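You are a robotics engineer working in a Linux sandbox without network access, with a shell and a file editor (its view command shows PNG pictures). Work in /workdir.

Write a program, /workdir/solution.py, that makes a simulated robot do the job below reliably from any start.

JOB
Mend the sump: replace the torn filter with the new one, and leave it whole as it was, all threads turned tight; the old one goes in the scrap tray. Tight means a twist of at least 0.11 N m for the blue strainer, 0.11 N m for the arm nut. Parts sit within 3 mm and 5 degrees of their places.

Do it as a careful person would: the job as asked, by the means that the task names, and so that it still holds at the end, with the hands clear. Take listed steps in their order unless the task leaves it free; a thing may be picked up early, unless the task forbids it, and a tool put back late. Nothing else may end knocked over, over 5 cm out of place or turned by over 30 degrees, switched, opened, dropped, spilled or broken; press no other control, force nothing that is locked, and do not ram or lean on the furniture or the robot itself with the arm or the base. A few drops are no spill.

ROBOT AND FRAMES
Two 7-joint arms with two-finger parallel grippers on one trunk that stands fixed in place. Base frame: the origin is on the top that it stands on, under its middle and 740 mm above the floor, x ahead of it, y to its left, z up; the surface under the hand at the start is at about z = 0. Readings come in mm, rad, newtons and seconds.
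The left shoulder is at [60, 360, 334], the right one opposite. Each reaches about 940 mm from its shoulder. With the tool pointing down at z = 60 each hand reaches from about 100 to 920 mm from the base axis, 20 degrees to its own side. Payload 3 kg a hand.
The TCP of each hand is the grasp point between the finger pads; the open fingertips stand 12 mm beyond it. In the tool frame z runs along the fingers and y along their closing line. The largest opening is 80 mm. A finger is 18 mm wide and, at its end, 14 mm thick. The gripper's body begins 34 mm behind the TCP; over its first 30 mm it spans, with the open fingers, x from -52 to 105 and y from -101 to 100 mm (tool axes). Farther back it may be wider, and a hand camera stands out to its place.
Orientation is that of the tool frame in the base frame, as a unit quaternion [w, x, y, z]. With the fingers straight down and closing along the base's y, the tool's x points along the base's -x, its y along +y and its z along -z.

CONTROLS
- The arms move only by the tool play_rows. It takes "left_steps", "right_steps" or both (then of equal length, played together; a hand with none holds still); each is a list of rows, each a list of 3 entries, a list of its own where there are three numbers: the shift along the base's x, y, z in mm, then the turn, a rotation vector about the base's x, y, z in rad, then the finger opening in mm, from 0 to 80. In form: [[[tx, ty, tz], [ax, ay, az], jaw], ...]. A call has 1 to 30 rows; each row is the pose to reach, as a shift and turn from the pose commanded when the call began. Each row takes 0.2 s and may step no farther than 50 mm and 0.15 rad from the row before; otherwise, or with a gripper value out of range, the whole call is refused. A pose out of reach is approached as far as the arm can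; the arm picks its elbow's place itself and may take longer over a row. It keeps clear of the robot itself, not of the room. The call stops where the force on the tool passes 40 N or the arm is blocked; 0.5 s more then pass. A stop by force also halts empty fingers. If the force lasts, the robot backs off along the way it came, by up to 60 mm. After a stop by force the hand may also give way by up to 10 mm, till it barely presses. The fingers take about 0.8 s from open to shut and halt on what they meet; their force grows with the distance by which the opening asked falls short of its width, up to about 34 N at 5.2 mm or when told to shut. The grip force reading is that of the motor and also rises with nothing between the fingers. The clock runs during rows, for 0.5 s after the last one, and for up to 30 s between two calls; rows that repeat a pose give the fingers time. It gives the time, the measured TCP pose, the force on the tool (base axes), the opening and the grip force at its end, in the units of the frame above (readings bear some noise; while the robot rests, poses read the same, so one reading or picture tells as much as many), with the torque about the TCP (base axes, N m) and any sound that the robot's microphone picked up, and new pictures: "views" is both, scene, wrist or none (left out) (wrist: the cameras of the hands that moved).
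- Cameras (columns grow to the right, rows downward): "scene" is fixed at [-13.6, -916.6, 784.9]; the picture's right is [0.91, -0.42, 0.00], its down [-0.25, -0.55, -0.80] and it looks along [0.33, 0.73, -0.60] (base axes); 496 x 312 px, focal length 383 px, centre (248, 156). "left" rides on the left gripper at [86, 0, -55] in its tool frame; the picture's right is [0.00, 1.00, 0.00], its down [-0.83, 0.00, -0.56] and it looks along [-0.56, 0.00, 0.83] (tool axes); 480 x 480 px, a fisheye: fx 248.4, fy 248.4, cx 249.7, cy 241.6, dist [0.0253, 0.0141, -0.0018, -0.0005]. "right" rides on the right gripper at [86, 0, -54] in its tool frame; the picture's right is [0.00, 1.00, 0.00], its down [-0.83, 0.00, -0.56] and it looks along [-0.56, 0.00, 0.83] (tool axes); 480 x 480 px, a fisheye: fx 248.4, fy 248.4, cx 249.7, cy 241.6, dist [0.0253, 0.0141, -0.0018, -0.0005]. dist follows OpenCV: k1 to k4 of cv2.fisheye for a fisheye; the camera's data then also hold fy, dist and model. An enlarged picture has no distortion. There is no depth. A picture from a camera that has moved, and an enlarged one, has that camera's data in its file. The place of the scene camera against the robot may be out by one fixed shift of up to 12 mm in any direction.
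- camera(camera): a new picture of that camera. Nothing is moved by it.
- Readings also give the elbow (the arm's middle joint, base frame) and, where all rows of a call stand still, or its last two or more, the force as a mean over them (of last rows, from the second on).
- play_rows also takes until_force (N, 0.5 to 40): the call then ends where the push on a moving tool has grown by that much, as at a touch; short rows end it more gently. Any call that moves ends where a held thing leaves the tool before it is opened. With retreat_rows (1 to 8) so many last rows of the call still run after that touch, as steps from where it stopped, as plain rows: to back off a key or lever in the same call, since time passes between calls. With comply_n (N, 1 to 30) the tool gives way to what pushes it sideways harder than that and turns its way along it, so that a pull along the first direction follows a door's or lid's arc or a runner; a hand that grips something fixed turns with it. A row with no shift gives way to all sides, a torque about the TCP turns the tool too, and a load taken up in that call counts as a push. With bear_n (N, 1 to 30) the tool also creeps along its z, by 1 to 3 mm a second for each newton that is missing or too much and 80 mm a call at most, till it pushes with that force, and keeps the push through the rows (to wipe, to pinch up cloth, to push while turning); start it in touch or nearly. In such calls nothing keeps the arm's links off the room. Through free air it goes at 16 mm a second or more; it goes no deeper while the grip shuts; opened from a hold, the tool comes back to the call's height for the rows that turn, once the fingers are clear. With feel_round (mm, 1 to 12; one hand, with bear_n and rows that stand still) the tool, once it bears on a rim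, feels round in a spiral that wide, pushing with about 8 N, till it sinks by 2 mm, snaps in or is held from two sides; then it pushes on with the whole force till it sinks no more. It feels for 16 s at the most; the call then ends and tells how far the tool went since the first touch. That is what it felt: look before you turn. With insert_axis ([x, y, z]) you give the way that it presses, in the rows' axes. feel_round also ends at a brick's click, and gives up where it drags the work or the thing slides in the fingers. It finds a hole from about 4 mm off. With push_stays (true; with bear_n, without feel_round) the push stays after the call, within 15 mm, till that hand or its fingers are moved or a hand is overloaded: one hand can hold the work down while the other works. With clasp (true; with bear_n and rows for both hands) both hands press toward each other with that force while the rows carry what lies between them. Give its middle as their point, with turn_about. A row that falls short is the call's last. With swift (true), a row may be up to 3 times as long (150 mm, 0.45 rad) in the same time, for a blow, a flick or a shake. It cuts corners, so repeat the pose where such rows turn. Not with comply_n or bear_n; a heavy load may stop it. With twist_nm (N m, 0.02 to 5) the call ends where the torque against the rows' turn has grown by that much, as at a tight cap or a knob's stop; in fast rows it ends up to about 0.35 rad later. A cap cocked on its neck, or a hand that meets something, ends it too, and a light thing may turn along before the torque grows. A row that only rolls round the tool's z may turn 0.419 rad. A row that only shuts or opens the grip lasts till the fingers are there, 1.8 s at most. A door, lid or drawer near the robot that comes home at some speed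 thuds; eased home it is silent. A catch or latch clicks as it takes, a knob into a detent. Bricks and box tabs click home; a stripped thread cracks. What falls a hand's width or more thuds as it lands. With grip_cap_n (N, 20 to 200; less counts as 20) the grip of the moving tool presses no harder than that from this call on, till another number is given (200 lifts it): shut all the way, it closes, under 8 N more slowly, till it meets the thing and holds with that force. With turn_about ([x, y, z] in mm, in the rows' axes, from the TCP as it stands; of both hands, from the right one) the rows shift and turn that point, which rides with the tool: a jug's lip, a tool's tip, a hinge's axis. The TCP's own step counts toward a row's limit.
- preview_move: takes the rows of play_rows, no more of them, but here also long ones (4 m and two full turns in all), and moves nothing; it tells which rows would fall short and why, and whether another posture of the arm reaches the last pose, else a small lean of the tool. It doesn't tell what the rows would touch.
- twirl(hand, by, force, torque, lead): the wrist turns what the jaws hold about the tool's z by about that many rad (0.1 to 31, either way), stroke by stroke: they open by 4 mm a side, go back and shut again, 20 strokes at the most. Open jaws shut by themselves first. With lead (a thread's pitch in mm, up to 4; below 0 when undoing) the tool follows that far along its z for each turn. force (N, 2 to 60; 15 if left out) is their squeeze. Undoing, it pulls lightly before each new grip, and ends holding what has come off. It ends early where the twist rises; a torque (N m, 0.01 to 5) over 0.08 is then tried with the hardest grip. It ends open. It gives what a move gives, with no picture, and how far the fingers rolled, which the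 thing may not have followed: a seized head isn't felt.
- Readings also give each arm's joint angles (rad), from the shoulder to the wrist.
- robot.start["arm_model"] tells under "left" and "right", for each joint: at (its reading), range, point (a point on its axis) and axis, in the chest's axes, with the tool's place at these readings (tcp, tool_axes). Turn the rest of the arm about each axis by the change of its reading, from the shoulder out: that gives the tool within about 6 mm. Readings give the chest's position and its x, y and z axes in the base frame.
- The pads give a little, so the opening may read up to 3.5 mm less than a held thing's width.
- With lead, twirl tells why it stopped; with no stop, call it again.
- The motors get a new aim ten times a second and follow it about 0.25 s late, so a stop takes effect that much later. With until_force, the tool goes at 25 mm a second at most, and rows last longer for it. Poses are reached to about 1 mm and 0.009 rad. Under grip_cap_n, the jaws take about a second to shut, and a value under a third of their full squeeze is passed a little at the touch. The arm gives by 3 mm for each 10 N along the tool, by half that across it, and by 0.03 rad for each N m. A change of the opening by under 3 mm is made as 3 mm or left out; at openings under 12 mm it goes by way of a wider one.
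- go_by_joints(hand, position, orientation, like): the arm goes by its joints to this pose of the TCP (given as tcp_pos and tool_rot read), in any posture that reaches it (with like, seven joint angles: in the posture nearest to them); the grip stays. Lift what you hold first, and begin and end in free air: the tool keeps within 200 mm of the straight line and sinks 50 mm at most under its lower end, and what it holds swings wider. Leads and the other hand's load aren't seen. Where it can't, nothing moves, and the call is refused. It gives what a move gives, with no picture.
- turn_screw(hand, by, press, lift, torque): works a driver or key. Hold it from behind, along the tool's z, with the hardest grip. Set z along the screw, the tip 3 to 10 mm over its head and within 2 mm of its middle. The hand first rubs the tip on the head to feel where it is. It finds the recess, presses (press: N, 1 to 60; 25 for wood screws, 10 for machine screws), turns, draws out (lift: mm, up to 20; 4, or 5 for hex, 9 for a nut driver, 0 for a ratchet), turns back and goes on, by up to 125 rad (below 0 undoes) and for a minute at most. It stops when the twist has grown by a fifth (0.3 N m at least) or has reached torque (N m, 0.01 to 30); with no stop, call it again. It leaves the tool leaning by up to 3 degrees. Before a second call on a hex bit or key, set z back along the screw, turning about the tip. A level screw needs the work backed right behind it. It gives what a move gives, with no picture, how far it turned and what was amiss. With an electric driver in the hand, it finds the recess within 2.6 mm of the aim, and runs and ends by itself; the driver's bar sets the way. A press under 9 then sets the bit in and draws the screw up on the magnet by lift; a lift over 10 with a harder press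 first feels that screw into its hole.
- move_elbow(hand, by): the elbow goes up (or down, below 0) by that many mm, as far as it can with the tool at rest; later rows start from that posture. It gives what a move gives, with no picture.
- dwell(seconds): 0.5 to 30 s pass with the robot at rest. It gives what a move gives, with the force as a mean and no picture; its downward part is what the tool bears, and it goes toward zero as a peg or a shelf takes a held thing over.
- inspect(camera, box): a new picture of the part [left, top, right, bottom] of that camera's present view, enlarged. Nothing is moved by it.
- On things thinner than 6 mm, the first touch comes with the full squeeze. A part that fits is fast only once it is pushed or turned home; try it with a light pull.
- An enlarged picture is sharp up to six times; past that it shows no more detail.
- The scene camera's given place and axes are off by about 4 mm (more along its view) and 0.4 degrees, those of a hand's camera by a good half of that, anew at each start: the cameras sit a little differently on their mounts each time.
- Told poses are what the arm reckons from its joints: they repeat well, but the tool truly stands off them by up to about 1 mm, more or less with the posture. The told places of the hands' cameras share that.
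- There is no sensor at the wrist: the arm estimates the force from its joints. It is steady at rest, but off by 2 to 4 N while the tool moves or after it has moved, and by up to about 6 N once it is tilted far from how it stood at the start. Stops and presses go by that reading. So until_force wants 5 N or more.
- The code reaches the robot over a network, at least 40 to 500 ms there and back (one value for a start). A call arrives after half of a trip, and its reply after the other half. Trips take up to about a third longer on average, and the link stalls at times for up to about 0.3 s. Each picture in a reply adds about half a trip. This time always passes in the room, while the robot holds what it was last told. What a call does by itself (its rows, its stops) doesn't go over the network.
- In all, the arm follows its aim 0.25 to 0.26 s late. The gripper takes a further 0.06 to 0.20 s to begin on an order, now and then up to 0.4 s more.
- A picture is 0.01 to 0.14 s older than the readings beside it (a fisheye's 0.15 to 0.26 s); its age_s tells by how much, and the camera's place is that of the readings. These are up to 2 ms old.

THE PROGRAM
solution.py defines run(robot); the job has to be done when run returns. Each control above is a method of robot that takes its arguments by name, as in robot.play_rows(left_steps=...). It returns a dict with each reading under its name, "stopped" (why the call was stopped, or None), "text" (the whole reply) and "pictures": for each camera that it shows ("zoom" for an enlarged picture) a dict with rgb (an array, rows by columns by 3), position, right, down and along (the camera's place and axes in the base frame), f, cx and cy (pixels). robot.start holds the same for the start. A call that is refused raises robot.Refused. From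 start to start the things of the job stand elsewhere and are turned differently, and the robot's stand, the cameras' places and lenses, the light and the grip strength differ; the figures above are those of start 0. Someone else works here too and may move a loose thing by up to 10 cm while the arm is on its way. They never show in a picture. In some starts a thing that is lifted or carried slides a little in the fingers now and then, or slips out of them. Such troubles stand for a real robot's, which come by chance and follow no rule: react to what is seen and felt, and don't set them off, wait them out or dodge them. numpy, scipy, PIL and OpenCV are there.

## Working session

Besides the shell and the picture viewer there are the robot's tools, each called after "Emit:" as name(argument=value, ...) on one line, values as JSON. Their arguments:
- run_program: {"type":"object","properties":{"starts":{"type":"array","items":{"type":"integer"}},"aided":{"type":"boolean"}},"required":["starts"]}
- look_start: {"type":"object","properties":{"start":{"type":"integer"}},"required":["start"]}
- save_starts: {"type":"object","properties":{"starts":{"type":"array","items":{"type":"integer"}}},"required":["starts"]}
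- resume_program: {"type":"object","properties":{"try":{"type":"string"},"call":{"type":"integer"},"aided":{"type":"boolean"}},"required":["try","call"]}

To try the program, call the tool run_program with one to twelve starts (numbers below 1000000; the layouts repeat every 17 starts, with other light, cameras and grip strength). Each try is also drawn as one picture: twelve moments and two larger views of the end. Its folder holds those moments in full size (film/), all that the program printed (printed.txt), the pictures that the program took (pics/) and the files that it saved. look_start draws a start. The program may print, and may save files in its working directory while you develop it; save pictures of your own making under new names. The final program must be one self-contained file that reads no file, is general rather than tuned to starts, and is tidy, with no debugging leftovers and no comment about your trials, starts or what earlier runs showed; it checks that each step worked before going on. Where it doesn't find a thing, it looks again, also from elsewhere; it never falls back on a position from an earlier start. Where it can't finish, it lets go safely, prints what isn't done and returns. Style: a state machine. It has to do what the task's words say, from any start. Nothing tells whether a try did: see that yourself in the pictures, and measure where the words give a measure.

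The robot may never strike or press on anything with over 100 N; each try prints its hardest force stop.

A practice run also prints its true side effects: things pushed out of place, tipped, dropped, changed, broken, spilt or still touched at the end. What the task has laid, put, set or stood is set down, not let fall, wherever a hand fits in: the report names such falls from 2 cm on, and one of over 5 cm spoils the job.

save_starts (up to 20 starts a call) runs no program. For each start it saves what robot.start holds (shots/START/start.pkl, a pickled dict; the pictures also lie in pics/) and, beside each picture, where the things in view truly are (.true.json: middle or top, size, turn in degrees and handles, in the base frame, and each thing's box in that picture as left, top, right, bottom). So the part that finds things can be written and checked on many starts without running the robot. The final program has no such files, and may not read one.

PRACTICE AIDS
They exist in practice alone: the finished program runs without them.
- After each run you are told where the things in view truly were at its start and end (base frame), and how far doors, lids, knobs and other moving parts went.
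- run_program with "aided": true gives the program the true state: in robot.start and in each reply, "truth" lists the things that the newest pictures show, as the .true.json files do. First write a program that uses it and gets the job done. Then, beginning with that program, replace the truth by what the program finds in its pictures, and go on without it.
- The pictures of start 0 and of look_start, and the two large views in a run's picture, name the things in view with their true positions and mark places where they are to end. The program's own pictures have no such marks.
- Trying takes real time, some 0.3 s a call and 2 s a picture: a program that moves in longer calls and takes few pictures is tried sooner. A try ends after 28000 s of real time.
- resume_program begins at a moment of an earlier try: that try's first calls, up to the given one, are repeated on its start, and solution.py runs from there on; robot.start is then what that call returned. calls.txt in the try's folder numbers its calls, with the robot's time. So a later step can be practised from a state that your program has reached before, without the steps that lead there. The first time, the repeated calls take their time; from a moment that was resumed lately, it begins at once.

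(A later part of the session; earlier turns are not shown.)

Emit:
run_program(starts=[148,149,150,151,152,153,154,155,156,157,158,159])

```text
start 148: the program ran to its end; ended at 1204 s after 638 calls; force stops 0; side effects: none; picture: runs/060_start148/film.png
truly, at the start (base frame, mm): filter middle [136.0, -113.0, 29.0], turned 167.0 degrees; steel screen middle [320.0, -50.0, 81.0], turned -90.0 degrees; spray arm middle [320.0, -95.0, 123.0], turned -90.0 degrees; blue strainer middle [320.0, -10.0, 72.0], turned -90.0 degrees; arm nut middle [320.0, -95.0, 146.0], turned -90.0 degrees; scrap tray top [256.0, -371.0, 4.0], turned -87.0 degrees; sump leaflet middle [548.0, 231.0, 133.0], turned -86.0 degrees; scrap tray middle [256.0, -371.0, 14.0], turned -87.0 degrees
truly, at the end (base frame, mm): steel screen middle [320.0, -50.0, 81.0], turned -90.0 degrees; spray arm middle [320.0, -95.0, 123.0], turned -90.0 degrees; blue strainer middle [320.0, -10.0, 72.0], turned -96.0 degrees; arm nut middle [320.0, -95.0, 146.0], turned 15.0 degrees; torn filter middle [258.0, -375.0, 33.0], turned 170.0 degrees; scrap tray top [256.0, -371.0, 4.0], turned -87.0 degrees; sump leaflet middle [548.0, 231.0, 133.0], turned -86.0 degrees
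Trouble: the fingers met something on their way down to the torn filter.
Trouble: the blue strainer has slid in the fingers.
The blue strainer is tight: it bore 0.41 N m.
The arm nut is tight: it bore 0.73 N m.
The sump is mended.

start 149: the program ran to its end; ended at 898 s after 530 calls; force stops 0; side effects: none; picture: runs/060_start149/film.png
truly, at the start (base frame, mm): filter middle [192.0, -229.0, 29.0], turned 29.0 degrees; steel screen middle [370.0, -200.0, 81.0], turned -90.0 degrees; spray arm middle [370.0, -245.0, 123.0], turned -90.0 degrees; blue strainer middle [370.0, -160.0, 72.0], turned -90.0 degrees; arm nut middle [370.0, -245.0, 146.0], turned -90.0 degrees; scrap tray top [302.0, -497.0, 4.0], turned 158.0 degrees; sump leaflet middle [602.0, 72.0, 133.0], turned -98.0 degrees; scrap tray middle [302.0, -497.0, 14.0], turned 158.0 degrees
truly, at the end (base frame, mm): steel screen middle [370.0, -200.0, 81.0], turned -90.0 degrees; spray arm middle [370.0, -246.0, 123.0], turned -90.0 degrees; blue strainer middle [370.0, -160.0, 72.0], turned -133.0 degrees; arm nut middle [370.0, -245.0, 146.0], turned 1.0 degrees; torn filter middle [301.0, -497.0, 33.0], turned 156.0 degrees; scrap tray top [302.0, -497.0, 4.0], turned 158.0 degrees
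The blue strainer is tight: it bore 0.55 N m.
The arm nut is tight: it bore 0.58 N m.
The sump is mended.

start 150: the program ran to its end; ended at 959 s after 536 calls; force stops 0; side effects: none; picture: runs/060_start150/film.png
truly, at the start (base frame, mm): filter middle [316.0, -443.0, 29.0], turned 9.0 degrees; steel screen middle [320.0, -250.0, 81.0], turned -90.0 degrees; spray arm middle [320.0, -295.0, 123.0], turned -90.0 degrees; blue strainer middle [320.0, -210.0, 72.0], turned -90.0 degrees; arm nut middle [320.0, -295.0, 146.0], turned -90.0 degrees; scrap tray top [176.0, -617.0, 4.0], turned 42.0 degrees; sump leaflet middle [579.0, -5.0, 133.0], turned -89.0 degrees
truly, at the end (base frame, mm): steel screen middle [320.0, -251.0, 81.0], turned -90.0 degrees; spray arm middle [320.0, -296.0, 123.0], turned -90.0 degrees; blue strainer middle [320.0, -210.0, 72.0], turned -96.0 degrees; arm nut middle [320.0, -295.0, 146.0], turned -2.0 degrees; torn filter middle [178.0, -617.0, 33.0], turned 135.0 degrees; scrap tray top [176.0, -617.0, 4.0], turned 42.0 degrees
The blue strainer is tight: it bore 0.37 N m.
The arm nut is tight: it bore 0.51 N m.
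The sump is mended.

start 151: the program ran to its end; ended at 931 s after 533 calls; force stops 0; side effects: none; picture: runs/060_start151/film.png
truly, at the start (base frame, mm): filter middle [164.0, -166.0, 29.0], turned -148.0 degrees; steel screen middle [370.0, -50.0, 81.0], turned -90.0 degrees; spray arm middle [370.0, -95.0, 123.0], turned -90.0 degrees; blue strainer middle [370.0, -10.0, 72.0], turned -90.0 degrees; arm nut middle [370.0, -95.0, 146.0], turned -90.0 degrees; scrap tray top [348.0, -432.0, 4.0], turned -93.0 degrees; sump leaflet middle [595.0, 90.0, 133.0], turned -86.0 degrees; scrap tray middle [348.0, -432.0, 14.0], turned -93.0 degrees
truly, at the end (base frame, mm): steel screen middle [370.0, -50.0, 81.0], turned -90.0 degrees; spray arm middle [370.0, -94.0, 123.0], turned -90.0 degrees; blue strainer middle [370.0, -10.0, 72.0], turned -96.0 degrees; arm nut middle [370.0, -95.0, 146.0], turned 4.0 degrees; torn filter middle [350.0, -433.0, 33.0], turned -151.0 degrees; scrap tray top [348.0, -432.0, 4.0], turned -93.0 degrees
The blue strainer is tight: it bore 0.43 N m.
The arm nut is tight: it bore 0.67 N m.
The sump is mended.

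start 152: the program ran to its end; ended at 1433 s after 648 calls; force stops 0; side effects: none; picture: runs/060_start152/film.png
truly, at the start (base frame, mm): filter middle [145.0, -252.0, 29.0], turned 92.0 degrees; steel screen middle [320.0, -50.0, 81.0], turned -90.0 degrees; spray arm middle [320.0, -95.0, 123.0], turned -90.0 degrees; blue strainer middle [320.0, -10.0, 72.0], turned -90.0 degrees; arm nut middle [320.0, -95.0, 146.0], turned -90.0 degrees; scrap tray top [468.0, -386.0, 4.0], turned -58.0 degrees; sump leaflet middle [550.0, 134.0, 133.0], turned -81.0 degrees; scrap tray middle [468.0, -386.0, 14.0], turned -58.0 degrees
truly, at the end (base frame, mm): steel screen middle [321.0, -50.0, 81.0], turned -90.0 degrees; spray arm middle [321.0, -94.0, 123.0], turned -90.0 degrees; blue strainer middle [320.0, -10.0, 72.0], turned -95.0 degrees; arm nut middle [320.0, -95.0, 146.0], turned 32.0 degrees; torn filter middle [472.0, -386.0, 33.0], turned -3.0 degrees; scrap tray top [468.0, -386.0, 4.0], turned -58.0 degrees; sump leaflet middle [553.0, 133.0, 133.0], turned -82.0 degrees; scrap tray middle [468.0, -386.0, 14.0], turned -58.0 degrees
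Trouble: the torn filter slipped in the right hand.
Trouble: the blue strainer didn't take its thread.
The blue strainer is tight: it bore 0.52 N m.
The arm nut is tight: it bore 0.31 N m.
The sump is mended.

start 153: the program ran to its end; ended at 1114 s after 559 calls; force stops 0; side effects: none; picture: runs/060_start153/film.png
truly, at the start (base frame, mm): filter middle [252.0, -309.0, 29.0], turned 118.0 degrees; steel screen middle [320.0, -50.0, 81.0], turned -90.0 degrees; spray arm middle [320.0, -95.0, 123.0], turned -90.0 degrees; blue strainer middle [320.0, -10.0, 72.0], turned -90.0 degrees; arm nut middle [320.0, -95.0, 146.0], turned -90.0 degrees; scrap tray top [361.0, -405.0, 4.0], turned -95.0 degrees; scrap tray middle [361.0, -405.0, 14.0], turned -95.0 degrees; sump leaflet middle [564.0, 181.0, 133.0], turned -84.0 degrees
truly, at the end (base frame, mm): steel screen middle [320.0, -50.0, 81.0], turned -90.0 degrees; spray arm middle [320.0, -94.0, 123.0], turned -90.0 degrees; blue strainer middle [320.0, -10.0, 72.0], turned -6.0 degrees; arm nut middle [320.0, -95.0, 146.0], turned 7.0 degrees; torn filter middle [359.0, -405.0, 33.0], turned -127.0 degrees; scrap tray top [361.0, -405.0, 4.0], turned -95.0 degrees; sump leaflet middle [564.0, 181.0, 133.0], turned -84.0 degrees
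The blue strainer is tight: it bore 0.21 N m.
The arm nut is tight: it bore 0.54 N m.
The sump is mended.

start 154: the program ran to its end; ended at 1018 s after 539 calls; force stops 0; side effects: none; picture: runs/060_start154/film.png
truly, at the start (base frame, mm): filter middle [148.0, -210.0, 29.0], turned 145.0 degrees; steel screen middle [370.0, -100.0, 81.0], turned -90.0 degrees; spray arm middle [370.0, -145.0, 123.0], turned -90.0 degrees; blue strainer middle [370.0, -60.0, 72.0], turned -90.0 degrees; arm nut middle [370.0, -145.0, 146.0], turned -90.0 degrees; scrap tray top [469.0, -356.0, 4.0], turned -59.0 degrees; sump leaflet middle [603.0, 118.0, 133.0], turned -87.0 degrees; scrap tray middle [469.0, -356.0, 14.0], turned -59.0 degrees
truly, at the end (base frame, mm): steel screen middle [371.0, -100.0, 81.0], turned -90.0 degrees; spray arm middle [371.0, -145.0, 123.0], turned -90.0 degrees; blue strainer middle [370.0, -60.0, 72.0], turned -96.0 degrees; arm nut middle [370.0, -145.0, 146.0], turned -33.0 degrees; torn filter middle [472.0, -355.0, 33.0], turned -142.0 degrees; scrap tray top [469.0, -356.0, 4.0], turned -59.0 degrees; scrap tray middle [469.0, -356.0, 14.0], turned -59.0 degrees
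Trouble: the torn filter slipped in the left hand.
The blue strainer is tight: it bore 0.45 N m.
The arm nut is tight: it bore 0.46 N m.
The sump is mended.

start 155: the program ran to its end; ended at 914 s after 538 calls; force stops 0; side effects: none; picture: runs/060_start155/film.png
truly, at the start (base frame, mm): filter middle [133.0, -210.0, 29.0], turned -41.0 degrees; steel screen middle [370.0, -100.0, 81.0], turned -90.0 degrees; spray arm middle [370.0, -145.0, 123.0], turned -90.0 degrees; blue strainer middle [370.0, -60.0, 72.0], turned -90.0 degrees; arm nut middle [370.0, -145.0, 146.0], turned -90.0 degrees; scrap tray top [262.0, -428.0, 4.0], turned 10.0 degrees; sump leaflet middle [590.0, 130.0, 133.0], turned -78.0 degrees; scrap tray middle [262.0, -428.0, 14.0], turned 10.0 degrees
truly, at the end (base frame, mm): steel screen middle [370.0, -100.0, 81.0], turned -90.0 degrees; spray arm middle [370.0, -144.0, 123.0], turned -90.0 degrees; blue strainer middle [370.0, -60.0, 72.0], turned -96.0 degrees; arm nut middle [370.0, -145.0, 146.0], turned 1.0 degrees; torn filter middle [263.0, -429.0, 33.0], turned 149.0 degrees; scrap tray top [262.0, -428.0, 4.0], turned 10.0 degrees; sump leaflet middle [590.0, 130.0, 133.0], turned -78.0 degrees
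The blue strainer is tight: it bore 0.46 N m.
The arm nut is tight: it bore 0.71 N m.
The sump is mended.

start 156: the program ran to its end; ended at 1111 s after 640 calls; force stops 0; side effects: none; picture: runs/060_start156/film.png
truly, at the start (base frame, mm): filter middle [245.0, -350.0, 29.0], turned 87.0 degrees; steel screen middle [370.0, -150.0, 81.0], turned -90.0 degrees; spray arm middle [370.0, -195.0, 123.0], turned -90.0 degrees; blue strainer middle [370.0, -110.0, 72.0], turned -90.0 degrees; arm nut middle [370.0, -195.0, 146.0], turned -90.0 degrees; scrap tray top [523.0, -362.0, 4.0], turned -125.0 degrees; sump leaflet middle [586.0, 138.0, 133.0], turned -90.0 degrees; scrap tray middle [523.0, -362.0, 14.0], turned -125.0 degrees
truly, at the end (base frame, mm): steel screen middle [370.0, -150.0, 81.0], turned -90.0 degrees; spray arm middle [370.0, -195.0, 123.0], turned -90.0 degrees; blue strainer middle [370.0, -110.0, 72.0], turned 176.0 degrees; arm nut middle [370.0, -195.0, 146.0], turned 5.0 degrees; torn filter middle [524.0, -364.0, 33.0], turned -145.0 degrees; scrap tray top [523.0, -362.0, 4.0], turned -125.0 degrees; sump leaflet middle [586.0, 138.0, 133.0], turned -90.0 degrees; scrap tray middle [523.0, -362.0, 14.0], turned -125.0 degrees
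Trouble: the blue strainer slipped in the left hand.
The blue strainer is tight: it bore 0.67 N m.
The arm nut is tight: it bore 0.43 N m.
The sump is mended.

start 157: the program ran to its end; ended at 924 s after 544 calls; force stops 0; side effects: none; picture: runs/060_start157/film.png
truly, at the start (base frame, mm): filter middle [279.0, -256.0, 29.0], turned -67.0 degrees; steel screen middle [320.0, -50.0, 81.0], turned -90.0 degrees; spray arm middle [320.0, -95.0, 123.0], turned -90.0 degrees; blue strainer middle [320.0, -10.0, 72.0], turned -90.0 degrees; arm nut middle [320.0, -95.0, 146.0], turned -90.0 degrees; scrap tray top [506.0, -351.0, 4.0], turned -92.0 degrees; sump leaflet middle [582.0, 182.0, 133.0], turned -87.0 degrees; scrap tray middle [506.0, -351.0, 14.0], turned -92.0 degrees
truly, at the end (base frame, mm): steel screen middle [321.0, -50.0, 81.0], turned -90.0 degrees; spray arm middle [320.0, -95.0, 123.0], turned -90.0 degrees; blue strainer middle [320.0, -10.0, 72.0], turned -7.0 degrees; arm nut middle [320.0, -95.0, 146.0], turned 7.0 degrees; torn filter middle [507.0, -351.0, 33.0], turned -140.0 degrees; scrap tray top [506.0, -351.0, 4.0], turned -92.0 degrees; sump leaflet middle [582.0, 182.0, 133.0], turned -87.0 degrees; scrap tray middle [506.0, -351.0, 14.0], turned -92.0 degrees
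The blue strainer is tight: it bore 0.49 N m.
The arm nut is tight: it bore 0.50 N m.
The sump is mended.

start 158: the program ran to its end; ended at 933 s after 505 calls; force stops 0; side effects: none; picture: runs/060_start158/film.png
truly, at the start (base frame, mm): filter middle [416.0, -254.0, 29.0], turned 156.0 degrees; steel screen middle [320.0, -50.0, 81.0], turned -90.0 degrees; spray arm middle [320.0, -95.0, 123.0], turned -90.0 degrees; blue strainer middle [320.0, -10.0, 72.0], turned -90.0 degrees; arm nut middle [320.0, -95.0, 146.0], turned -90.0 degrees; scrap tray top [298.0, -420.0, 4.0], turned -121.0 degrees; sump leaflet middle [585.0, 210.0, 133.0], turned -88.0 degrees; scrap tray middle [298.0, -420.0, 14.0], turned -121.0 degrees
truly, at the end (base frame, mm): steel screen middle [321.0, -50.0, 81.0], turned -90.0 degrees; spray arm middle [321.0, -95.0, 123.0], turned -90.0 degrees; blue strainer middle [320.0, -10.0, 72.0], turned -97.0 degrees; arm nut middle [320.0, -95.0, 146.0], turned 12.0 degrees; torn filter middle [302.0, -418.0, 33.0], turned -178.0 degrees; scrap tray top [298.0, -420.0, 4.0], turned -121.0 degrees; sump leaflet middle [585.0, 210.0, 133.0], turned -88.0 degrees
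The blue strainer is tight: it bore 0.57 N m.
The arm nut is tight: it bore 0.81 N m.
The sump is mended.

start 159: the program ran to its end; ended at 912 s after 526 calls; force stops 0; side effects: none; picture: runs/060_start159/film.png
truly, at the start (base frame, mm): filter middle [254.0, -283.0, 29.0], turned -134.0 degrees; steel screen middle [320.0, -50.0, 81.0], turned -90.0 degrees; spray arm middle [320.0, -95.0, 123.0], turned -90.0 degrees; blue strainer middle [320.0, -10.0, 72.0], turned -90.0 degrees; arm nut middle [320.0, -95.0, 146.0], turned -90.0 degrees; scrap tray top [407.0, -386.0, 4.0], turned -61.0 degrees; sump leaflet middle [526.0, 269.0, 133.0], turned -91.0 degrees; scrap tray middle [407.0, -386.0, 14.0], turned -61.0 degrees
truly, at the end (base frame, mm): steel screen middle [320.0, -50.0, 81.0], turned -90.0 degrees; spray arm middle [320.0, -94.0, 123.0], turned -90.0 degrees; blue strainer middle [320.0, -10.0, 72.0], turned -96.0 degrees; arm nut middle [320.0, -95.0, 146.0], turned 27.0 degrees; torn filter middle [410.0, -385.0, 33.0], turned -124.0 degrees; scrap tray top [408.0, -386.0, 4.0], turned -61.0 degrees; sump leaflet middle [526.0, 269.0, 133.0], turned -91.0 degrees
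The blue strainer is tight: it bore 0.61 N m.
The arm nut is tight: it bore 0.43 N m.
The sump is mended.
```

```bash
cd /workdir && sed -n 1700,2168p solution.py
```

```text
                raise Trouble(f"the {thing.name} isn't between the fingers as it should be")

    def lift_out(self, arm):
        """Draw the held thing straight up, clear of what it stood in."""
        thing, z = arm.held, arm.aim[2, 3]
        rise = 12.0
        if thing.seated or thing.perched:
            rise = np.clip(self.sump.shape.top(self.sump.pose) + 8 - thing.pose[2, 3], 12, thing.entry + 40)
        if arm.feel(z + rise, force=20):
            arm.feel(z)
            raise Trouble(f"the {thing.name} doesn't come free")
        thing.lose(thing.pose)

    def fetch(self, thing, goal=None, in_sump=False):
        """Get the thing into a hand that can take it to goal; returns that arm."""
        for _ in range(3):
            take, give = self.approach(thing, goal, in_sump)
            arm = take.arm
            try:
                self.grasp(thing, take)
            except Trouble:
                arm.held = None
                if not thing.seated:
                    self.bench.barred.append((arm, take.tool))
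                self.doubt(thing)
                raise
            if thing.seated and thing.pitch:
                self.unscrew(arm)
            self.lift_out(arm)
            if give is None:
                return arm
            self.set_down(arm, self.bench.spot(thing, thing.rests[0], [take, give], arm.aim[:3, 3]))
        raise Trouble(f"the {thing.name} can't be handed over")

    def nudge(self, thing):
        """Shift a thing that can't be gripped with the shut fingertips; it must then be found anew."""
        heights, planned = self.bench.heights(thing, slope=SLOPES[-1]), thing.pose
        for nudge in () if thing.seated else self.bench.nudges(thing, heights):
            stance = self.bench.nudge_stance(self.arms, nudge, heights)
            if stance.tool is not None:
                break
        else:
            self.bench.barred.clear()
            self.doubt(thing)
            raise Trouble(f"not even a fingertip can shift the {thing.name}")
        arm, tool = stance.arm, stance.tool
        arm.jaw = 80
        self.hover(stance, 60)
        self.look(arm)
        if gap(thing.pose, planned) < 8:
            arm.open(0)
            touched = arm.feel(tool[2, 3] - nudge.depth, force=6, slow=40)
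            start = lifted(arm.aim, -2.5 * touched)     # the arm's give makes that a push of some 8 N
            arm.play([start] * 2 + arm.path(start, pose(nudge.shift) @ start, 5), until_force=20)
            arm.feel(arm.aim[2, 3] + 40, force=12)
            arm.open(80)
            thing.lose(pose(nudge.shift / 2) @ thing.pose, fell=True)

    # -- holding

    def check_grip(self, arm):
        """See how the held thing sits in the fingers; it may have slid. Returns the view."""
        view, thing, before = self.look(arm), arm.held, arm.carried()
        where, share = seen_in_hand(view, arm)
        shift, turned = apply(where, thing.middle) - apply(before, thing.middle), angle_between(where, before)
        if share > 0.4:
            now = where if turned > 3 else pose(shift) @ before
            arm.grip = replace(arm.grip, pose=inverse(arm.tool) @ now)
            if turned > 7 or np.linalg.norm(shift) > 8:
                raise Trouble(f"the {thing.name} has slid in the fingers")
        return view

    def withdraw(self, arm):
        """Open the fingers and draw them up clear of what they held."""
        if arm.opening > 3:
            arm.open(max(arm.jaw, arm.opening + 14))
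        if arm.feel(arm.aim[2, 3] + 32, force=12):
            raise Trouble(f"the {arm.side} hand caught on something")

    # -- threads

    def stroke_yaws(self, arm, thing):
        """The tool's yaws between which it can turn the thing in the sump."""
        if thing.seat_yaws:
            return [yaw_of(arm.sump) + yaw for yaw in thing.seat_yaws]
        easy = arm.easy_yaw(apply(arm.sump, thing.seat[:3, 3]))
        return easy - 90, easy + 90

    def stroke_to(self, arm, thing, end):
        """The turn in degrees from the tool's yaw to the first (0) or last (1) yaw of a stroke."""
        yaws = self.stroke_yaws(arm, thing)
        return yaws[end] - np.mean(yaws) - wrapped(yaw_of(arm.aim) - np.mean(yaws))

    def new_grip(self, arm, thing, end):
        """Let go of a threaded part, turn to one end of the stroke and take it again."""
        grip = thing.grips[0]
        self.note_sump(self.sump.pose)
        arm.open(grip.width + 12)
        arm.spin(self.stroke_to(arm, thing, end))
        arm.move(tool_pose((arm.sump @ thing.in_sump() @ inverse(grip.pose))[:3, 3], yaw_of(arm.aim)))
        arm.shut_on(thing, grip)

    def on_thread(self, arm):
        """Whether the held part withstands a light pull."""
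        start = arm.aim
        if not arm.feel(start[2, 3] + 8, force=9):
            return False
        arm.move(start)
        return True

    def unscrew(self, arm):
        """Turn the held part back stroke by stroke, till it comes free."""
        thing = arm.held
        thing.fitted = False
        for _ in range(8 + 3 * round(thing.thread / thing.pitch)):
            stroke = self.stroke_to(arm, thing, 1)
            arm.spin(stroke)
            thing.undone = min(thing.undone + thing.pitch * stroke / 360, thing.thread)
            if not self.on_thread(arm):
                return
            self.new_grip(arm, thing, 0)
        raise Trouble(f"the {thing.name} doesn't come off its thread")

    def tighten(self, arm, thing, axis):
        """Turn the part on slowly, till the grip slips on it, and let go. Returns the twist that it bore.

        No torque stop is used here: the wrist swings back after one, and may undo the part again.
        """
        self.new_grip(arm, thing, 1)
        arm.screw(-20, axis, 0, step=2.5)
        holding = arm.twist
        arm.open(thing.grips[0].width + 12)
        return holding - arm.twist

    def proves_tight(self, arm, thing, axis):
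        """Whether the part bears the twist that the job asks for, twice running."""
        for _ in range(2):
            twist = self.tighten(arm, thing, axis)
            if twist < TIGHT:
                return False
        print(f"The {thing.name} is tight: it bore {twist:.2f} N m.")
        return True

    def screw_in(self, arm):
        """Turn the held part down its thread stroke by stroke, till it is tight."""
        thing = arm.held
        axis = apply(arm.sump, thing.seat[:3, 3])
        for _ in range(10 + 3 * round(thing.thread / thing.pitch)):
            turned = arm.screw(self.stroke_to(arm, thing, 0), axis, thing.pitch, twist_nm=STOP_TWIST)
            if not thing.seated and not self.on_thread(arm):
                thing.fell = True
                raise Trouble(f"the {thing.name} didn't take its thread")
            thing.seated, thing.undone = True, max(thing.undone + thing.pitch * turned / 360, 0.0)
            if thing.undone < thing.pitch / 4 and self.proves_tight(arm, thing, axis):
                thing.undone = 0.0
                return
            self.new_grip(arm, thing, 1)
        raise Trouble(f"the {thing.name} doesn't turn tight")

    # -- putting

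    def set_down(self, arm, where):
        """Set the held thing on the table or in the tray, and see how it has come to rest."""
        thing, level = arm.held, arm.held.shape.bottom(where)
        tool = self.bench.stance(arm, thing, arm.grip, where, self.bench.heights()).tool
        if tool is None:
            raise Trouble(f"the {arm.side} hand can't get the {thing.name} to its place")
        self.travel(arm, tool, tool)
        self.check_grip(arm)
        z = arm.tool[2, 3] + level - thing.shape.bottom(arm.carried())
        if self.bench.headroom(apply(lifted(tool, z - tool[2, 3]), arm.body()), self.bench.heights()) < -5:
            raise Trouble(f"the place for the {thing.name} is no longer free")
        if not arm.feel(z - 20, slow=30) or arm.tool[2, 3] > z + 10:
            self.bench.bare[disc(where[:3, 3], 40)] = False
            raise Trouble(f"the {thing.name} didn't come to stand")
        self.note_rest(thing, arm.carried(), level)
        arm.open(arm.opening + 13)
        room = apply(arm.tool, arm.body())[:, 2].min() - level
        arm.feel(arm.aim[2, 3] - np.clip(room, 1, 4), force=5)      # strips off what clings to a pad
        self.withdraw(arm)
        self.travel(arm, lifted(tool, 60))
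        self.sight(arm, thing)

    def note_rest(self, thing, where, level):
        """The thing is let go at where; it will settle upright unless it leans far."""
        thing.fell = lean_of(where) > 10
        x, y, _ = apply(where, thing.middle)
        thing.pose = where if thing.fell else flat(x, y, level, yaw_of(where))

    def put_aside(self, arm):
        """Set the held thing on a free spot, as upright as the grip allows."""
        thing, near, wished = arm.held, arm.aim[:3, 3], []
        rest = most_upright(thing, arm.grip)
        if thing.round and thing.tipped(rest) > 14:     # it will topple, and be taken anew from its top
            heading = math.degrees(math.atan2(rest[1, 2], rest[0, 2]))
            near, tool = MIDDLE, tool_pose((0, 0, 35), heading + 180, 24)
            wished = [Stance(arm, Grip(inverse(tool) @ rest, arm.grip.width))]
        where = self.bench.spot(thing, rest, [Stance(arm, arm.grip)], near, self.kept_free, wished)
        self.set_down(arm, where)

    def pass_over(self, giver, taker):
        """Pass the held thing to the other hand, which takes it from the far side; both end aloft."""
        thing = giver.held
        self.travel(giver, giver.aloft(0, 350))
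        self.check_grip(giver)
        offered = tool_pose(MEETING_POINT, -90 * giver.mirror, 90)
        offered[0, 3] += max(MEETING_POINT[0] - (offered @ giver.grip.pose)[0, 3], 0)   # within both reaches
        giver.move(offered)
        self.straighten(taker)
        facing = tool_pose(MEETING_POINT, -90 * taker.mirror, 90)

        def awkwardness(grip):
            tool = giver.carried() @ inverse(grip.pose)
            return angle_between(tool, facing) + abs(abs(tool[2, 3] - giver.tool[2, 3]) - 110) / 10

        grip = min(thing.grips, key=awkwardness)
        taker.jaw, back = grip.opening, pose((0, 0, -70))
        taker.move(giver.carried() @ inverse(grip.pose) @ back)
        where, share, _ = fit_edges([taker.photograph()], thing.shape, giver.carried(), (), NEARLY_THERE,
                                    reaches=FROM_AFAR)
        tool = (where if share > 0.5 else giver.carried()) @ inverse(grip.pose)
        try:
            if taker.play(taker.path(taker.aim, tool, 5), until_force=7):
                raise Trouble(f"the fingers met something on their way to the {thing.name}")
            taker.shut_on(thing, grip)
        except Trouble:
            taker.open(grip.opening)
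            taker.move(tool @ back, 20)
            raise
        giver.open(giver.grip.opening)
        giver.move(giver.aim @ back, 20)
        for arm in (giver, taker):
            arm.move(arm.aloft(0, 350))

    def line_up(self, arm, place):
        """The tool pose that puts the held part at this place in the sump, by one picture of both."""
        view = self.check_grip(arm)
        sump, share, _ = self.fit_sump([view], arm.sump, arm.load(), freedom=NEARLY_LEVEL, reaches=FROM_NEAR)
        mouth = place[:3, 3] + [0, 0, arm.held.entry]
        error = (apply(sump, mouth) - apply(arm.sump, mouth)) * [1, 1, 0]
        if share < 0.4 or np.linalg.norm(error) > 4:
            error = np.zeros(3)
        return pose(error) @ arm.sump @ place @ inverse(arm.grip.pose)

    def insert(self, arm):
        """Lower the held part into its seat, or on to the start of its thread."""
        thing = arm.held
        yaw = thing.seat_yaws[0] if thing.seat_yaws else 0
        if thing.pitch:
            yaw = self.stroke_yaws(arm, thing)[1] - yaw_of(arm.sump)
        place, entry = lifted(thing.seat @ flat(0, 0, 0, yaw), thing.thread), thing.entry - thing.thread
        tool = arm.sump @ place @ inverse(arm.grip.pose)
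        self.travel(arm, tool, tool)
        for x, y in PROBES:
            if x == y == 0:
                tool = self.line_up(arm, place)
            z = tool[2, 3]
            if arm.aim[2, 3] > z + entry + 12:
                arm.move(lifted(tool, arm.aim[2, 3] - z))
                if arm.feel(z + entry + 5):
                    break
            arm.settle(pose((x, y, entry + 5)) @ tool)
            if arm.feel(z - 7) and abs(arm.tool[2, 3] - z) < 3:
                thing.undone = thing.thread
                return
            if arm.feel(z + entry + 5, force=15):
                break
        raise Trouble(f"the {thing.name} doesn't go into its seat")


# ---------------------------------------------------------------------------------------------
# The job
# ---------------------------------------------------------------------------------------------

class State(Enum):
    SURVEY = "look the bench over"
    FIND = "find the {}"
    TAKE_OFF = "take the {} off the sump"
    SET_RIGHT = "set the {} upright on the table"
    TURN_OVER = "turn the {} over"
    NUDGE = "push the {} to where it can be gripped"
    SCRAP = "put the {} in the scrap tray"
    PUT_IN = "put the {} in its place"
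    CHECK = "check the work"
    RECOVER = "free the hands"
    BACK_OFF = "keep clear of what stands about"
    LET_GO = "get rid of what is held"
    DONE = "rest"


ORDER = ("torn filter", "filter", "steel screen", "blue strainer", "spray arm", "arm nut")
USUAL_VISITS = 15           # to one state with one thing
MOST_VISITS = {State.FIND: 12, State.CHECK: 4, State.RECOVER: 60, State.BACK_OFF: 3, State.LET_GO: 3}
MOST_TROUBLES = 6           # in a row, after which a thing is left wherever it comes down


class Job(Fitter):
    def __init__(self, robot):
        super().__init__(robot)
        self.parts = [self.things[name] for name in ORDER]
        self.checked, self.troubles = False, 0

    def next_state(self):
        """What is to be done next, as things stand, and with which thing."""
        if not self.kept_free:
            return State.SURVEY, None
        for thing in (self.tray, *self.parts):
            if thing.pose is None:
                return State.FIND, thing
        torn, *_, spray_arm, nut = self.parts
        torn.fitted = torn.fitted and self.in_tray(torn.pose, torn)
        to_do = [part for part in self.parts if not part.fitted]
        if not to_do:
            return State.DONE if self.checked else State.CHECK, None
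        self.checked, due = False, to_do[0]
        scrap = due is torn
        covering = [part for part in self.parts[self.parts.index(due) + 1:] if part.seated]
        perched = [part for part in self.parts if part.perched]
        if perched:
            overhead = [spray_arm] if spray_arm.seated and not nut.seated else []
            due = max(perched + overhead, key=lambda part: apply(part.pose, part.middle)[2])
            if due.seated:
                return State.TAKE_OFF, due
        elif covering and (due.seated or not scrap):
            return State.TAKE_OFF, covering[-1]
        if not (due.round or due.is_upright()):
            return State.TURN_OVER, due
        if due.perched or not due.is_upright():
            return State.SET_RIGHT, due
        return State.SCRAP if scrap else State.PUT_IN, due

    def survey(self, _):
        if not self.bench.bare.any():
            for arm in self.arms:
                self.study(View(self.robot.start["pictures"][arm.side], arm), arm)
        for arm, lookout in zip(self.arms, (0, 1)):
            if arm.sump is None:
                self.travel(arm, self.lookouts(arm)[lookout])
                self.look(arm)
                if self.sump.pose is None:
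                    self.find(self.sump)
                self.measure_sump(arm)
        for thing in (self.tray, self.things["filter"]):
            if thing.pose is None:
                self.find(thing)
        both = [Stance(arm, thing.grips[0]) for arm in self.arms]
        self.kept_free = [self.bench.spot(thing, thing.rests[0], both, self.sump.pose[:3, 3])[:3, 3]]

    def clear_away(self, thing):
        self.put_aside(self.fetch(thing))

    def turn_over(self, thing):
        giver = self.fetch(thing)
        taker, = (arm for arm in self.arms if arm is not giver)
        self.pass_over(giver, taker)
        self.put_aside(taker)

    def loosen(self, thing):
        """Nudge a thing that no hand fits round; scrap that has fallen into the tray may stay there."""
        if thing is self.parts[0] and not thing.perched and self.in_tray(thing.pose, thing):
            thing.fitted = True
        else:
            self.nudge(thing)

    def scrap(self, thing):
        arm = self.fetch(thing, lifted(self.tray.pose, TRAY_FLOOR))
        for _ in range(3):
            where = lifted(self.tray.pose, TRAY_FLOOR)
            tool = self.bench.stance(arm, thing, arm.grip, where, self.bench.heights()).tool
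            if tool is None:
                break
            self.travel(arm, lifted(tool, 110), tool)
            self.sight(arm, self.tray)
            if gap(self.tray.pose, where) < 15:
                self.set_down(arm, lifted(self.tray.pose, TRAY_FLOOR))
                thing.fitted = True
                return
        raise Trouble(f"the {arm.side} hand doesn't get to the scrap tray")

    def put_in(self, thing):
        arm = self.fetch(thing, self.sump.pose @ thing.seat, in_sump=True)
        self.insert(arm)
        if thing.pitch:
            self.screw_in(arm)
        thing.seated, thing.fell = True, False
        self.note_sump(self.sump.pose)
        self.withdraw(arm)
        self.travel(arm, lifted(arm.aim, 30))
        if not self.confirm(self.look(arm), thing):
            thing.lose(thing.pose, fell=True)
            raise Trouble(f"the {thing.name} hasn't stayed in its seat")
        thing.fitted = True

    def check(self, _):
        """See that the torn filter lies in the tray and the outer parts sit, and clear the hands away."""
        arm, torn = self.handiest(self.tray.pose[:3, 3]), self.parts[0]
        self.travel(arm, self.viewpoint(arm, self.tray.pose[:3, 3], 0, 200))
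        self.sight(arm, self.tray)
        self.sight(arm, torn)
        arm, views = self.handiest(self.sump.pose[:3, 3]), []
        for roll in (60, -60):
            self.travel(arm, self.viewpoint(arm, self.sump.pose[:3, 3], roll, 230))
            views.append(self.look(arm))
        for part in self.parts[2:]:
            part.fitted = any(self.confirm(view, part) for view in views)
        for arm in sorted(self.arms, key=lambda arm: arm.resting):
            self.straighten(arm)
        self.checked = True

    def recover(self, _):
        """Let go of what stands on something, set down what is carried, and lift the hands clear."""
        for arm in self.arms:
            carried, low = arm.held if arm.held and arm.held.pose is None else None, arm.aim[2, 3] < 200
            if carried and not (low and arm.feel(arm.aim[2, 3] + 25, force=20)):
                self.put_aside(arm)
            elif low:
                if carried:
                    carried.lose(arm.carried(), fell=True)
                self.withdraw(arm)

    def let_go(self, _):
        """Lower what is carried till it meets something, and leave it there."""
        for arm in self.arms:
            if arm.held and arm.held.pose is None:
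                arm.feel(0)
                arm.held.lose(arm.carried(), fell=True)
            if arm.held:
                self.withdraw(arm)

    def work(self, state, thing):
        """Do the work of this state. Returns the next state and its thing."""
        steps = {State.SURVEY: self.survey, State.FIND: self.find, State.TAKE_OFF: self.clear_away,
                 State.SET_RIGHT: self.clear_away, State.TURN_OVER: self.turn_over, State.NUDGE: self.loosen,
                 State.SCRAP: self.scrap, State.PUT_IN: self.put_in, State.CHECK: self.check,
                 State.RECOVER: self.recover, State.BACK_OFF: self.recover, State.LET_GO: self.let_go}
        try:
            steps[state](thing)
        except (Trouble, self.robot.Refused) as trouble:
            print(f"Trouble: {trouble}.")
            self.troubles += 1
            if isinstance(trouble, NoGrip):
                return State.NUDGE, thing
            if isinstance(trouble, Bump):
                return State.BACK_OFF, None
            return State.RECOVER if self.troubles < MOST_TROUBLES else State.LET_GO, None
        self.troubles = 0
        return self.next_state()

    def give_up(self, state, thing):
        print(f"Giving up: can't {state.value.format(thing and thing.name)}.")
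        try:
            self.let_go(None)
            for arm in self.arms:
                self.retire(arm)
        except (Trouble, self.robot.Refused) as trouble:
            print(f"Trouble: {trouble}.")
        print("Not in place:", ", ".join(part.name for part in self.parts if not part.fitted) or "nothing")


def run(robot):
    job, visits = Job(robot), Counter()
    state, thing = job.next_state()
    while state is not State.DONE:
        visits[state, thing] += 1
        if visits[state, thing] > MOST_VISITS.get(state, USUAL_VISITS):
            job.give_up(state, thing)
            return
        state, thing = job.work(state, thing)
    print("The sump is mended.")
```

View /workdir/runs/060_start152/film.png

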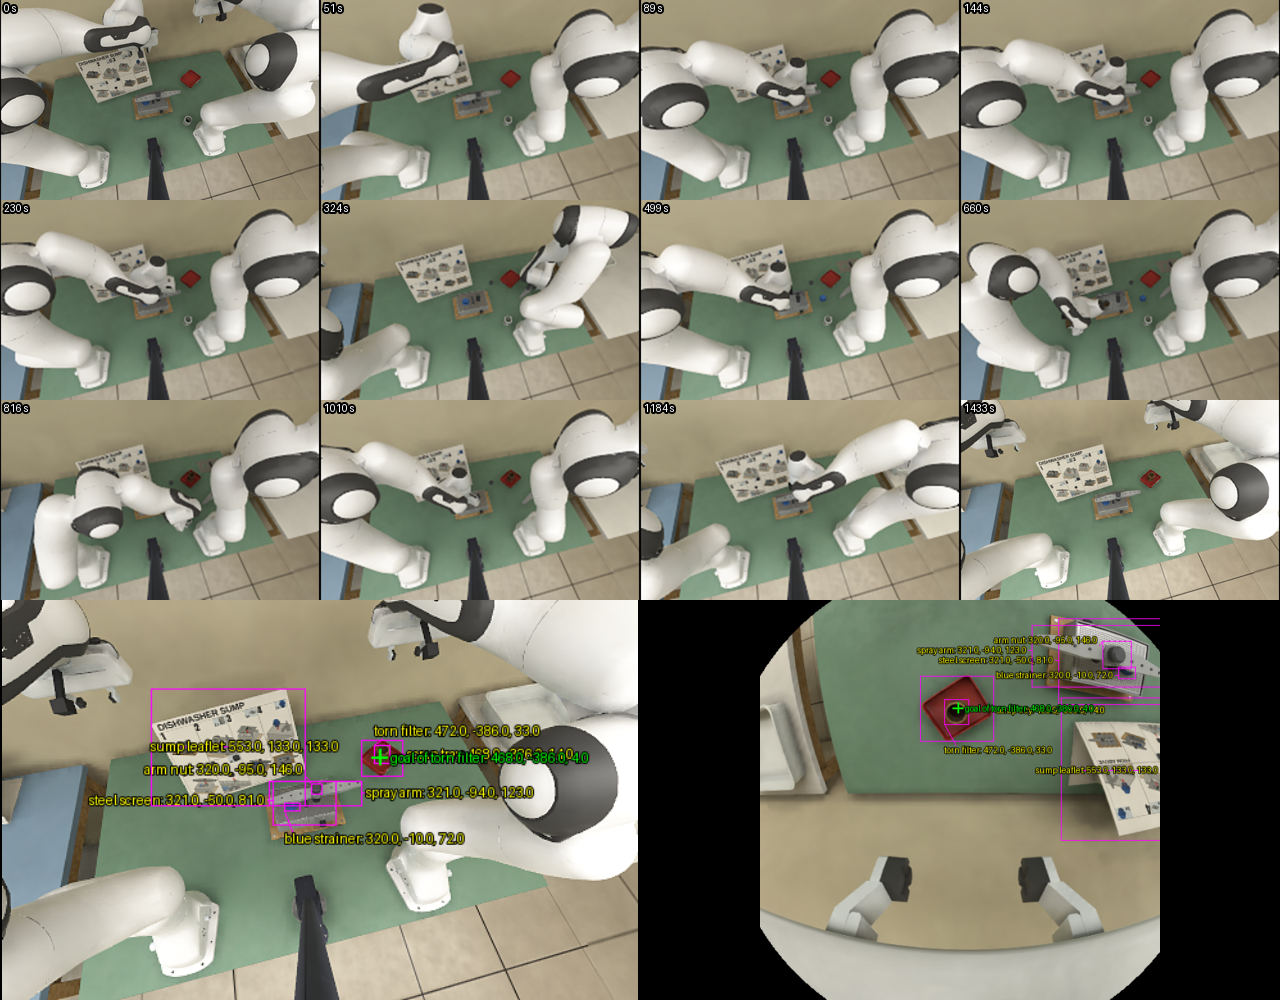

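```bash
cd /workdir && sed -n 905,1130p solution.py; for s in 059_start139 059_start141 060_start149; do echo == $s; awk '{printf "%s:%s ", $1, substr($4,1,4)} END{print ""}' runs/$s/calls.txt | tr ' ' '\n' | awk -F: '$2=="came"||$2=="insp"{printf "%s ", $1} END{print ""}'; done
```

```text
    # -- rows

    def rows_for(self, poses):
        rows, before = [], np.zeros(3)
        for there in poses:
            turn = turn_of(there @ inverse(self.aim))
            if np.linalg.norm(turn - before) > math.pi:
                turn = turn * (1 - math.tau / np.linalg.norm(turn))
            rows.append([(there[:3, 3] - self.aim[:3, 3]).tolist(), turn.tolist(), float(self.jaw)])
            before = turn
        return rows

    def play(self, poses, **options):
        """Go through these poses, one a row. Returns why the arm stopped early, or None."""
        while poses:
            now, poses = poses[:30], poses[30:]
            reply = self.robot.play_rows(**{f"{self.side}_steps": self.rows_for(now)}, **options)
            self.note(reply)
            stopped = reply["stopped"] or ("out of reach" if "out of reach" in reply["text"] else None)
            self.aim = self.tool if stopped else now[-1]
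            if self.held and (self.is_empty() or "left the tool" in (stopped or "")):
                self.after_slip()
            if stopped:
                return stopped
        return None

    def is_empty(self):
        return self.opening < 0.65 * self.grip.width

    def after_slip(self):
        """Let the thing that slipped come to rest; it is lost unless the fingers have caught it."""
        thing = self.held
        self.note(self.robot.dwell(seconds=2))
        if self.is_empty():
            thing.lose(self.carried(), fell=True)
            self.held = None
        raise Trouble(f"the {thing.name} slipped in the {self.side} hand")

    def between(self, start, end, share, round_base):
        """A pose on the way; the wrist turns the way that its last joint allows."""
        first, last = self.bearing(start[:3, 3]), self.bearing(end[:3, 3])
        swing = self.roll(end) - self.roll(start) + last[0] - first[0]
        point = start[:3, 3] + share * (end[:3, 3] - start[:3, 3])
        if round_base:
            point = self.at_bearing(*np.add(first, share * np.subtract(last, first)), point[2])
        rest = turn_of(flat(0, 0, 0, -swing) @ end @ inverse(start))
        there = flat(0, 0, 0, share * swing) @ pose(turn=share * rest) @ start
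        there[:3, 3] = point
        return there

    def path(self, start, end, step=42.0, round_base=False):
        """The rows from start to end, with a gentle beginning and ending."""
        marks = [self.between(start, end, k / 8, round_base) for k in range(9)]
        count = math.ceil(8 * max(max(np.linalg.norm(b[:3, 3] - a[:3, 3]) / step,
                                      angle_between(a, b) / 8) for a, b in zip(marks, marks[1:])))
        lengths = np.r_[0.5, np.ones(count - 1), 0.5] if count > 1 else np.ones(1)
        return [self.between(start, end, share, round_base)
                for share in np.cumsum(lengths) / lengths.sum()]

    # -- moves

    def follow(self, poses):
        """Move through free air, and come to rest."""
        stopped = self.play(poses + poses[-1:])
        if stopped:
            raise (Bump if "force" in stopped else Trouble)(f"the {self.side} arm {stopped}")

    def move(self, target, step=42.0):
        self.follow(self.path(self.aim, target, step))

    def swing(self, bearing):
        """Go from one pose aloft to another by the joints, and end with the elbow up."""
        target = self.aloft(bearing)
        x, y, z, w = Rotation.from_matrix(target[:3, :3]).as_quat().tolist()
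        posture = [-self.mirror * math.radians(bearing), -0.5, 0.0, 2.2, 0.0, 1.4, 0.0]
        reply = self.robot.go_by_joints(hand=self.side, position=target[:3, 3].tolist(),
                                        orientation=[w, x, y, z], like=posture)
        self.note(reply)
        self.aim = self.tool if reply["stopped"] else target
        if reply["stopped"]:
            raise Trouble(f"the {self.side} arm stopped on its way: {reply['stopped']}")

    def settle(self, target):
        """Go to a pose close by, and take out what is left of the level error and the lean."""
        if not np.allclose(self.aim, target, atol=1e-3):
            self.move(target, 20)
        for _ in range(2):
            shift = (target[:3, 3] - self.tool[:3, 3]) * [1, 1, 0]
            turn = turn_of(target @ inverse(self.tool))
            if np.linalg.norm(shift) < 0.65 and np.linalg.norm(turn) < 0.008:
                break
            corrected = pose(turn=0.7 * turn) @ self.aim
            corrected[:3, 3] = self.aim[:3, 3] + 0.6 * shift
            self.follow([corrected])
            self.aim = target

    def feel(self, height, force=7.0, slow=16):
        """Go up or down to this height, the last of it slowly. Returns whether a touch stopped it."""
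        start, way = self.aim, height - self.aim[2, 3]
        left = np.r_[np.arange(0, min(abs(way) + 0.01, slow), 2), np.arange(slow, abs(way), 5)]
        stopped = self.play([lifted(start, way - math.copysign(rest, way)) for rest in left[::-1]],
                            until_force=force)
        if stopped:
            self.aim = lifted(start, self.tool[2, 3] - start[2, 3])
        return stopped is not None

    def spin(self, degrees):
        """Roll the tool briskly about its own axis, anticlockwise from above."""
        start, count = self.aim, math.ceil(abs(degrees) / 22)
        stopped = self.play([start @ flat(0, 0, 0, -degrees * (k + 1) / count) for k in range(count)])
        if stopped:
            raise Trouble(f"the {self.side} wrist stopped turning: {stopped}")

    def screw(self, degrees, axis, pitch, step=8.4, **options):
        """Follow a thread about an upright axis, by step degrees a row. Returns the degrees turned."""
        start, count = self.aim, math.ceil(abs(degrees) / step)

        def turned(angle):
            return about(axis, flat(0, 0, pitch * angle / 360, angle)) @ start

        if self.play([turned(degrees * (k + 1) / count) for k in range(count)], **options):
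            measured = degrees / 2 + wrapped(yaw_of(self.tool) - yaw_of(start) - degrees / 2)
            degrees = float(np.clip(measured, *sorted((0, degrees))))
            self.aim = turned(degrees)
        return degrees

    # -- fingers and camera

    def open(self, opening):
        self.held, self.jaw = None, min(opening, 80)
        self.play([self.aim])

    def shut_on(self, thing, grip):
        self.jaw = 0
        self.play([self.aim] * 2)
        if not grip.width - 6 < self.opening < (77 if grip.askew else grip.width + 5):
            raise Trouble(f"the fingers didn't get hold of the {thing.name}")
        self.held, self.grip = thing, grip

    def carried(self):
        """The held thing's pose."""
        return self.tool @ self.grip.pose

    def load(self):
        """(shape, pose) of what is held."""
        return [(self.held.shape, self.carried())] if self.held else []

    def body(self):
        """Points of the hand, and of what it holds, in the tool's frame."""
        hand = hand_points(round(max(self.opening, self.jaw)))
        return np.r_[hand, apply(self.grip.pose, self.held.cloud)] if self.held else hand

    def photograph(self):
        picture = self.robot.camera(camera=self.side)["pictures"][self.side]
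        return View(picture, self)


# ---------------------------------------------------------------------------------------------
# The bench: what stands where, where there is room, and how to get there
# ---------------------------------------------------------------------------------------------

CELL = 2.5
GRID = np.stack(np.meshgrid(np.arange(-150, 900, CELL), np.arange(-950, 950, CELL), indexing="ij"), -1)
UNKNOWN_HEIGHT = 285.0      # taken for all that is neither bare table nor a thing of the job
SLOPES = (4.0, 1.6)         # at which that may rise instead, like the leaflet; a hand feels its way there
LOOSE_HEIGHT = 58.0         # a loose thing may have been moved to anywhere
CLEARANCE = 15.0
CEILING = 520.0
POLE_RADIUS, COLUMN_RADIUS = 55.0, 88.0     # of the robot's middle post and of each arm's foot
MIDDLE = np.array([400.0, 0.0, 0.0])


def cells(points):
    index = np.round((points[..., :2] - GRID[0, 0]) / CELL).astype(int)
    return tuple(np.clip(index[..., k], 0, GRID.shape[k] - 1) for k in (0, 1))


def widened(image, margin):
    size = 2 * round(margin / CELL) + 1
    return cv2.dilate(image.astype(np.float32), cv2.getStructuringElement(cv2.MORPH_ELLIPSE, (size, size)))


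def disc(centre, radius):
    return np.linalg.norm(GRID - centre[:2], axis=-1) < radius


def relief(placed):
    """How high these (shape, pose) pairs stand on each cell."""
    heights = np.zeros(GRID.shape[:2], np.float32)
    solids = [apply(where, solid.corners) for shape, where in placed for solid in shape.solids]
    for corners in sorted(solids, key=lambda corners: corners[:, 2].max()):
        outline = cv2.convexHull(np.c_[cells(corners)[::-1]].astype(np.int32))
        cv2.fillConvexPoly(heights, outline, corners[:, 2].max())
    return heights


@dataclass
class Stance:
    """An arm's way of holding a thing at some place, and how awkward it is."""
    arm: Arm
    grip: Grip
    tool: np.ndarray = None
    cost: float = math.inf
    unsure: bool = False        # whether there is room for the hand; it must feel its way down


@dataclass
class Nudge:
    """A stroke of the shut fingertips."""
    start: np.ndarray
    shift: np.ndarray
    depth: float = 0.0          # how far below the start they may feel for something to bear on


class Bench:
    def __init__(self, things, arms):
        self.things = things
        self.bare = np.zeros(GRID.shape[:2], bool)
        columns = [(0, POLE_RADIUS)] + [(arm.shoulder[:2], COLUMN_RADIUS) for arm in arms]
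        self.off_robot = np.min([np.linalg.norm(GRID - at, axis=-1) - radius for at, radius in columns], 0)
        self.wall = 0.0         # the x at which the table ends
        self.barred = []        # (arm, tool pose) that the robot has found out of its reach

    def placed(self, *without):
        """(shape, pose) of all other things whose place is known."""
        return [(thing.shape, thing.pose) for thing in self.things.values()
== 059_start139
6 9 12 15 18 25 28 31 34 37 132 140 149 157 183 191 204 212 225 233 240 243 247 251 254 262 265 268 272 276 284 291 294 298 302 310 317 320 324 328 336 343 346 350 354 398 405 408 412 416 424 431 434 438 442 525 532 533 536 539 
== 059_start141
6 9 12 15 18 25 28 31 34 37 133 141 154 162 191 199 212 220 233 241 248 251 255 259 262 270 277 280 284 288 296 303 306 310 314 319 326 333 336 340 344 377 384 387 391 395 403 406 409 413 417 495 498 499 502 505 
== 060_start149
6 9 12 15 18 25 28 31 34 37 132 140 149 157 182 190 203 211 224 232 239 242 246 250 253 261 268 271 275 279 287 290 293 297 301 309 316 319 323 327 335 342 345 349 353 397 400 403 407 411 419 422 425 430 434 513 520 521 524 527 
```

```bash
cd /workdir && sed -n 354,398p runs/059_start139/calls.txt | awk '{printf "%s:%.1f:%s  ", $1, $2-p, $4; p=$2}'; echo; echo; sed -n 344,377p runs/059_start141/calls.txt | awk '{printf "%s:%.1f:%s  ", $1, $2-p, $4; p=$2}'; echo; echo; sed -n 353,397p runs/060_start149/calls.txt | awk '{printf "%s:%.1f:%s  ", $1, $2-p, $4; p=$2}'; echo; ls runs/059_start139/pics | grep -E "^(354|398)"; ls runs/059_start141/pics | grep -E "^(344|377)"; ls runs/060_start149/pics | grep -E "^(353|397)"
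```

```text
354:609.6:camera  355:1.4:play_rows  356:1.6:play_rows  357:2.4:play_rows  358:2.8:play_rows  359:1.4:play_rows  360:1.0:play_rows  361:1.8:play_rows  362:1.7:play_rows  363:1.0:play_rows  364:1.4:play_rows  365:2.8:play_rows  366:1.2:play_rows  367:1.6:play_rows  368:1.0:play_rows  369:1.4:play_rows  370:2.8:play_rows  371:1.0:play_rows  372:1.6:play_rows  373:1.0:play_rows  374:1.2:play_rows  375:2.2:play_rows  376:1.0:play_rows  377:0.9:play_rows  378:0.7:play_rows  379:1.1:play_rows  380:1.4:play_rows  381:1.2:play_rows  382:1.0:play_rows  383:0.8:play_rows  384:1.0:play_rows  385:1.2:play_rows  386:2.2:play_rows  387:1.0:play_rows  388:0.8:play_rows  389:0.8:play_rows  390:1.0:play_rows  391:1.5:play_rows  392:2.3:play_rows  393:1.0:play_rows  394:1.0:play_rows  395:3.0:play_rows  396:0.2:preview_move  397:1.2:play_rows  398:0.1:camera  

344:590.0:camera  345:1.4:play_rows  346:1.5:play_rows  347:2.6:play_rows  348:3.6:play_rows  349:1.4:play_rows  350:1.0:play_rows  351:1.7:play_rows  352:1.7:play_rows  353:1.0:play_rows  354:1.1:play_rows  355:4.8:play_rows  356:1.0:play_rows  357:1.6:play_rows  358:0.9:play_rows  359:1.2:play_rows  360:2.8:play_rows  361:1.2:play_rows  362:1.6:play_rows  363:1.0:play_rows  364:1.7:play_rows  365:2.1:play_rows  366:1.0:play_rows  367:0.7:play_rows  368:0.8:play_rows  369:1.0:play_rows  370:1.3:play_rows  371:2.2:play_rows  372:1.0:play_rows  373:0.9:play_rows  374:3.0:play_rows  375:0.2:preview_move  376:1.2:play_rows  377:0.0:camera  

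353:592.7:camera  354:1.3:play_rows  355:1.6:play_rows  356:2.5:play_rows  357:2.9:play_rows  358:1.4:play_rows  359:1.0:play_rows  360:1.8:play_rows  361:1.6:play_rows  362:1.0:play_rows  363:1.3:play_rows  364:4.0:play_rows  365:1.0:play_rows  366:1.6:play_rows  367:1.0:play_rows  368:1.2:play_rows  369:3.1:play_rows  370:1.2:play_rows  371:1.6:play_rows  372:1.0:play_rows  373:1.2:play_rows  374:2.1:play_rows  375:1.0:play_rows  376:0.8:play_rows  377:0.8:play_rows  378:0.9:play_rows  379:1.4:play_rows  380:1.4:play_rows  381:1.0:play_rows  382:1.0:play_rows  383:1.0:play_rows  384:1.2:play_rows  385:2.2:play_rows  386:1.0:play_rows  387:0.7:play_rows  388:0.8:play_rows  389:1.0:play_rows  390:1.4:play_rows  391:2.2:play_rows  392:0.9:play_rows  393:1.0:play_rows  394:3.0:play_rows  395:0.2:preview_move  396:1.2:play_rows  397:0.1:camera  
```

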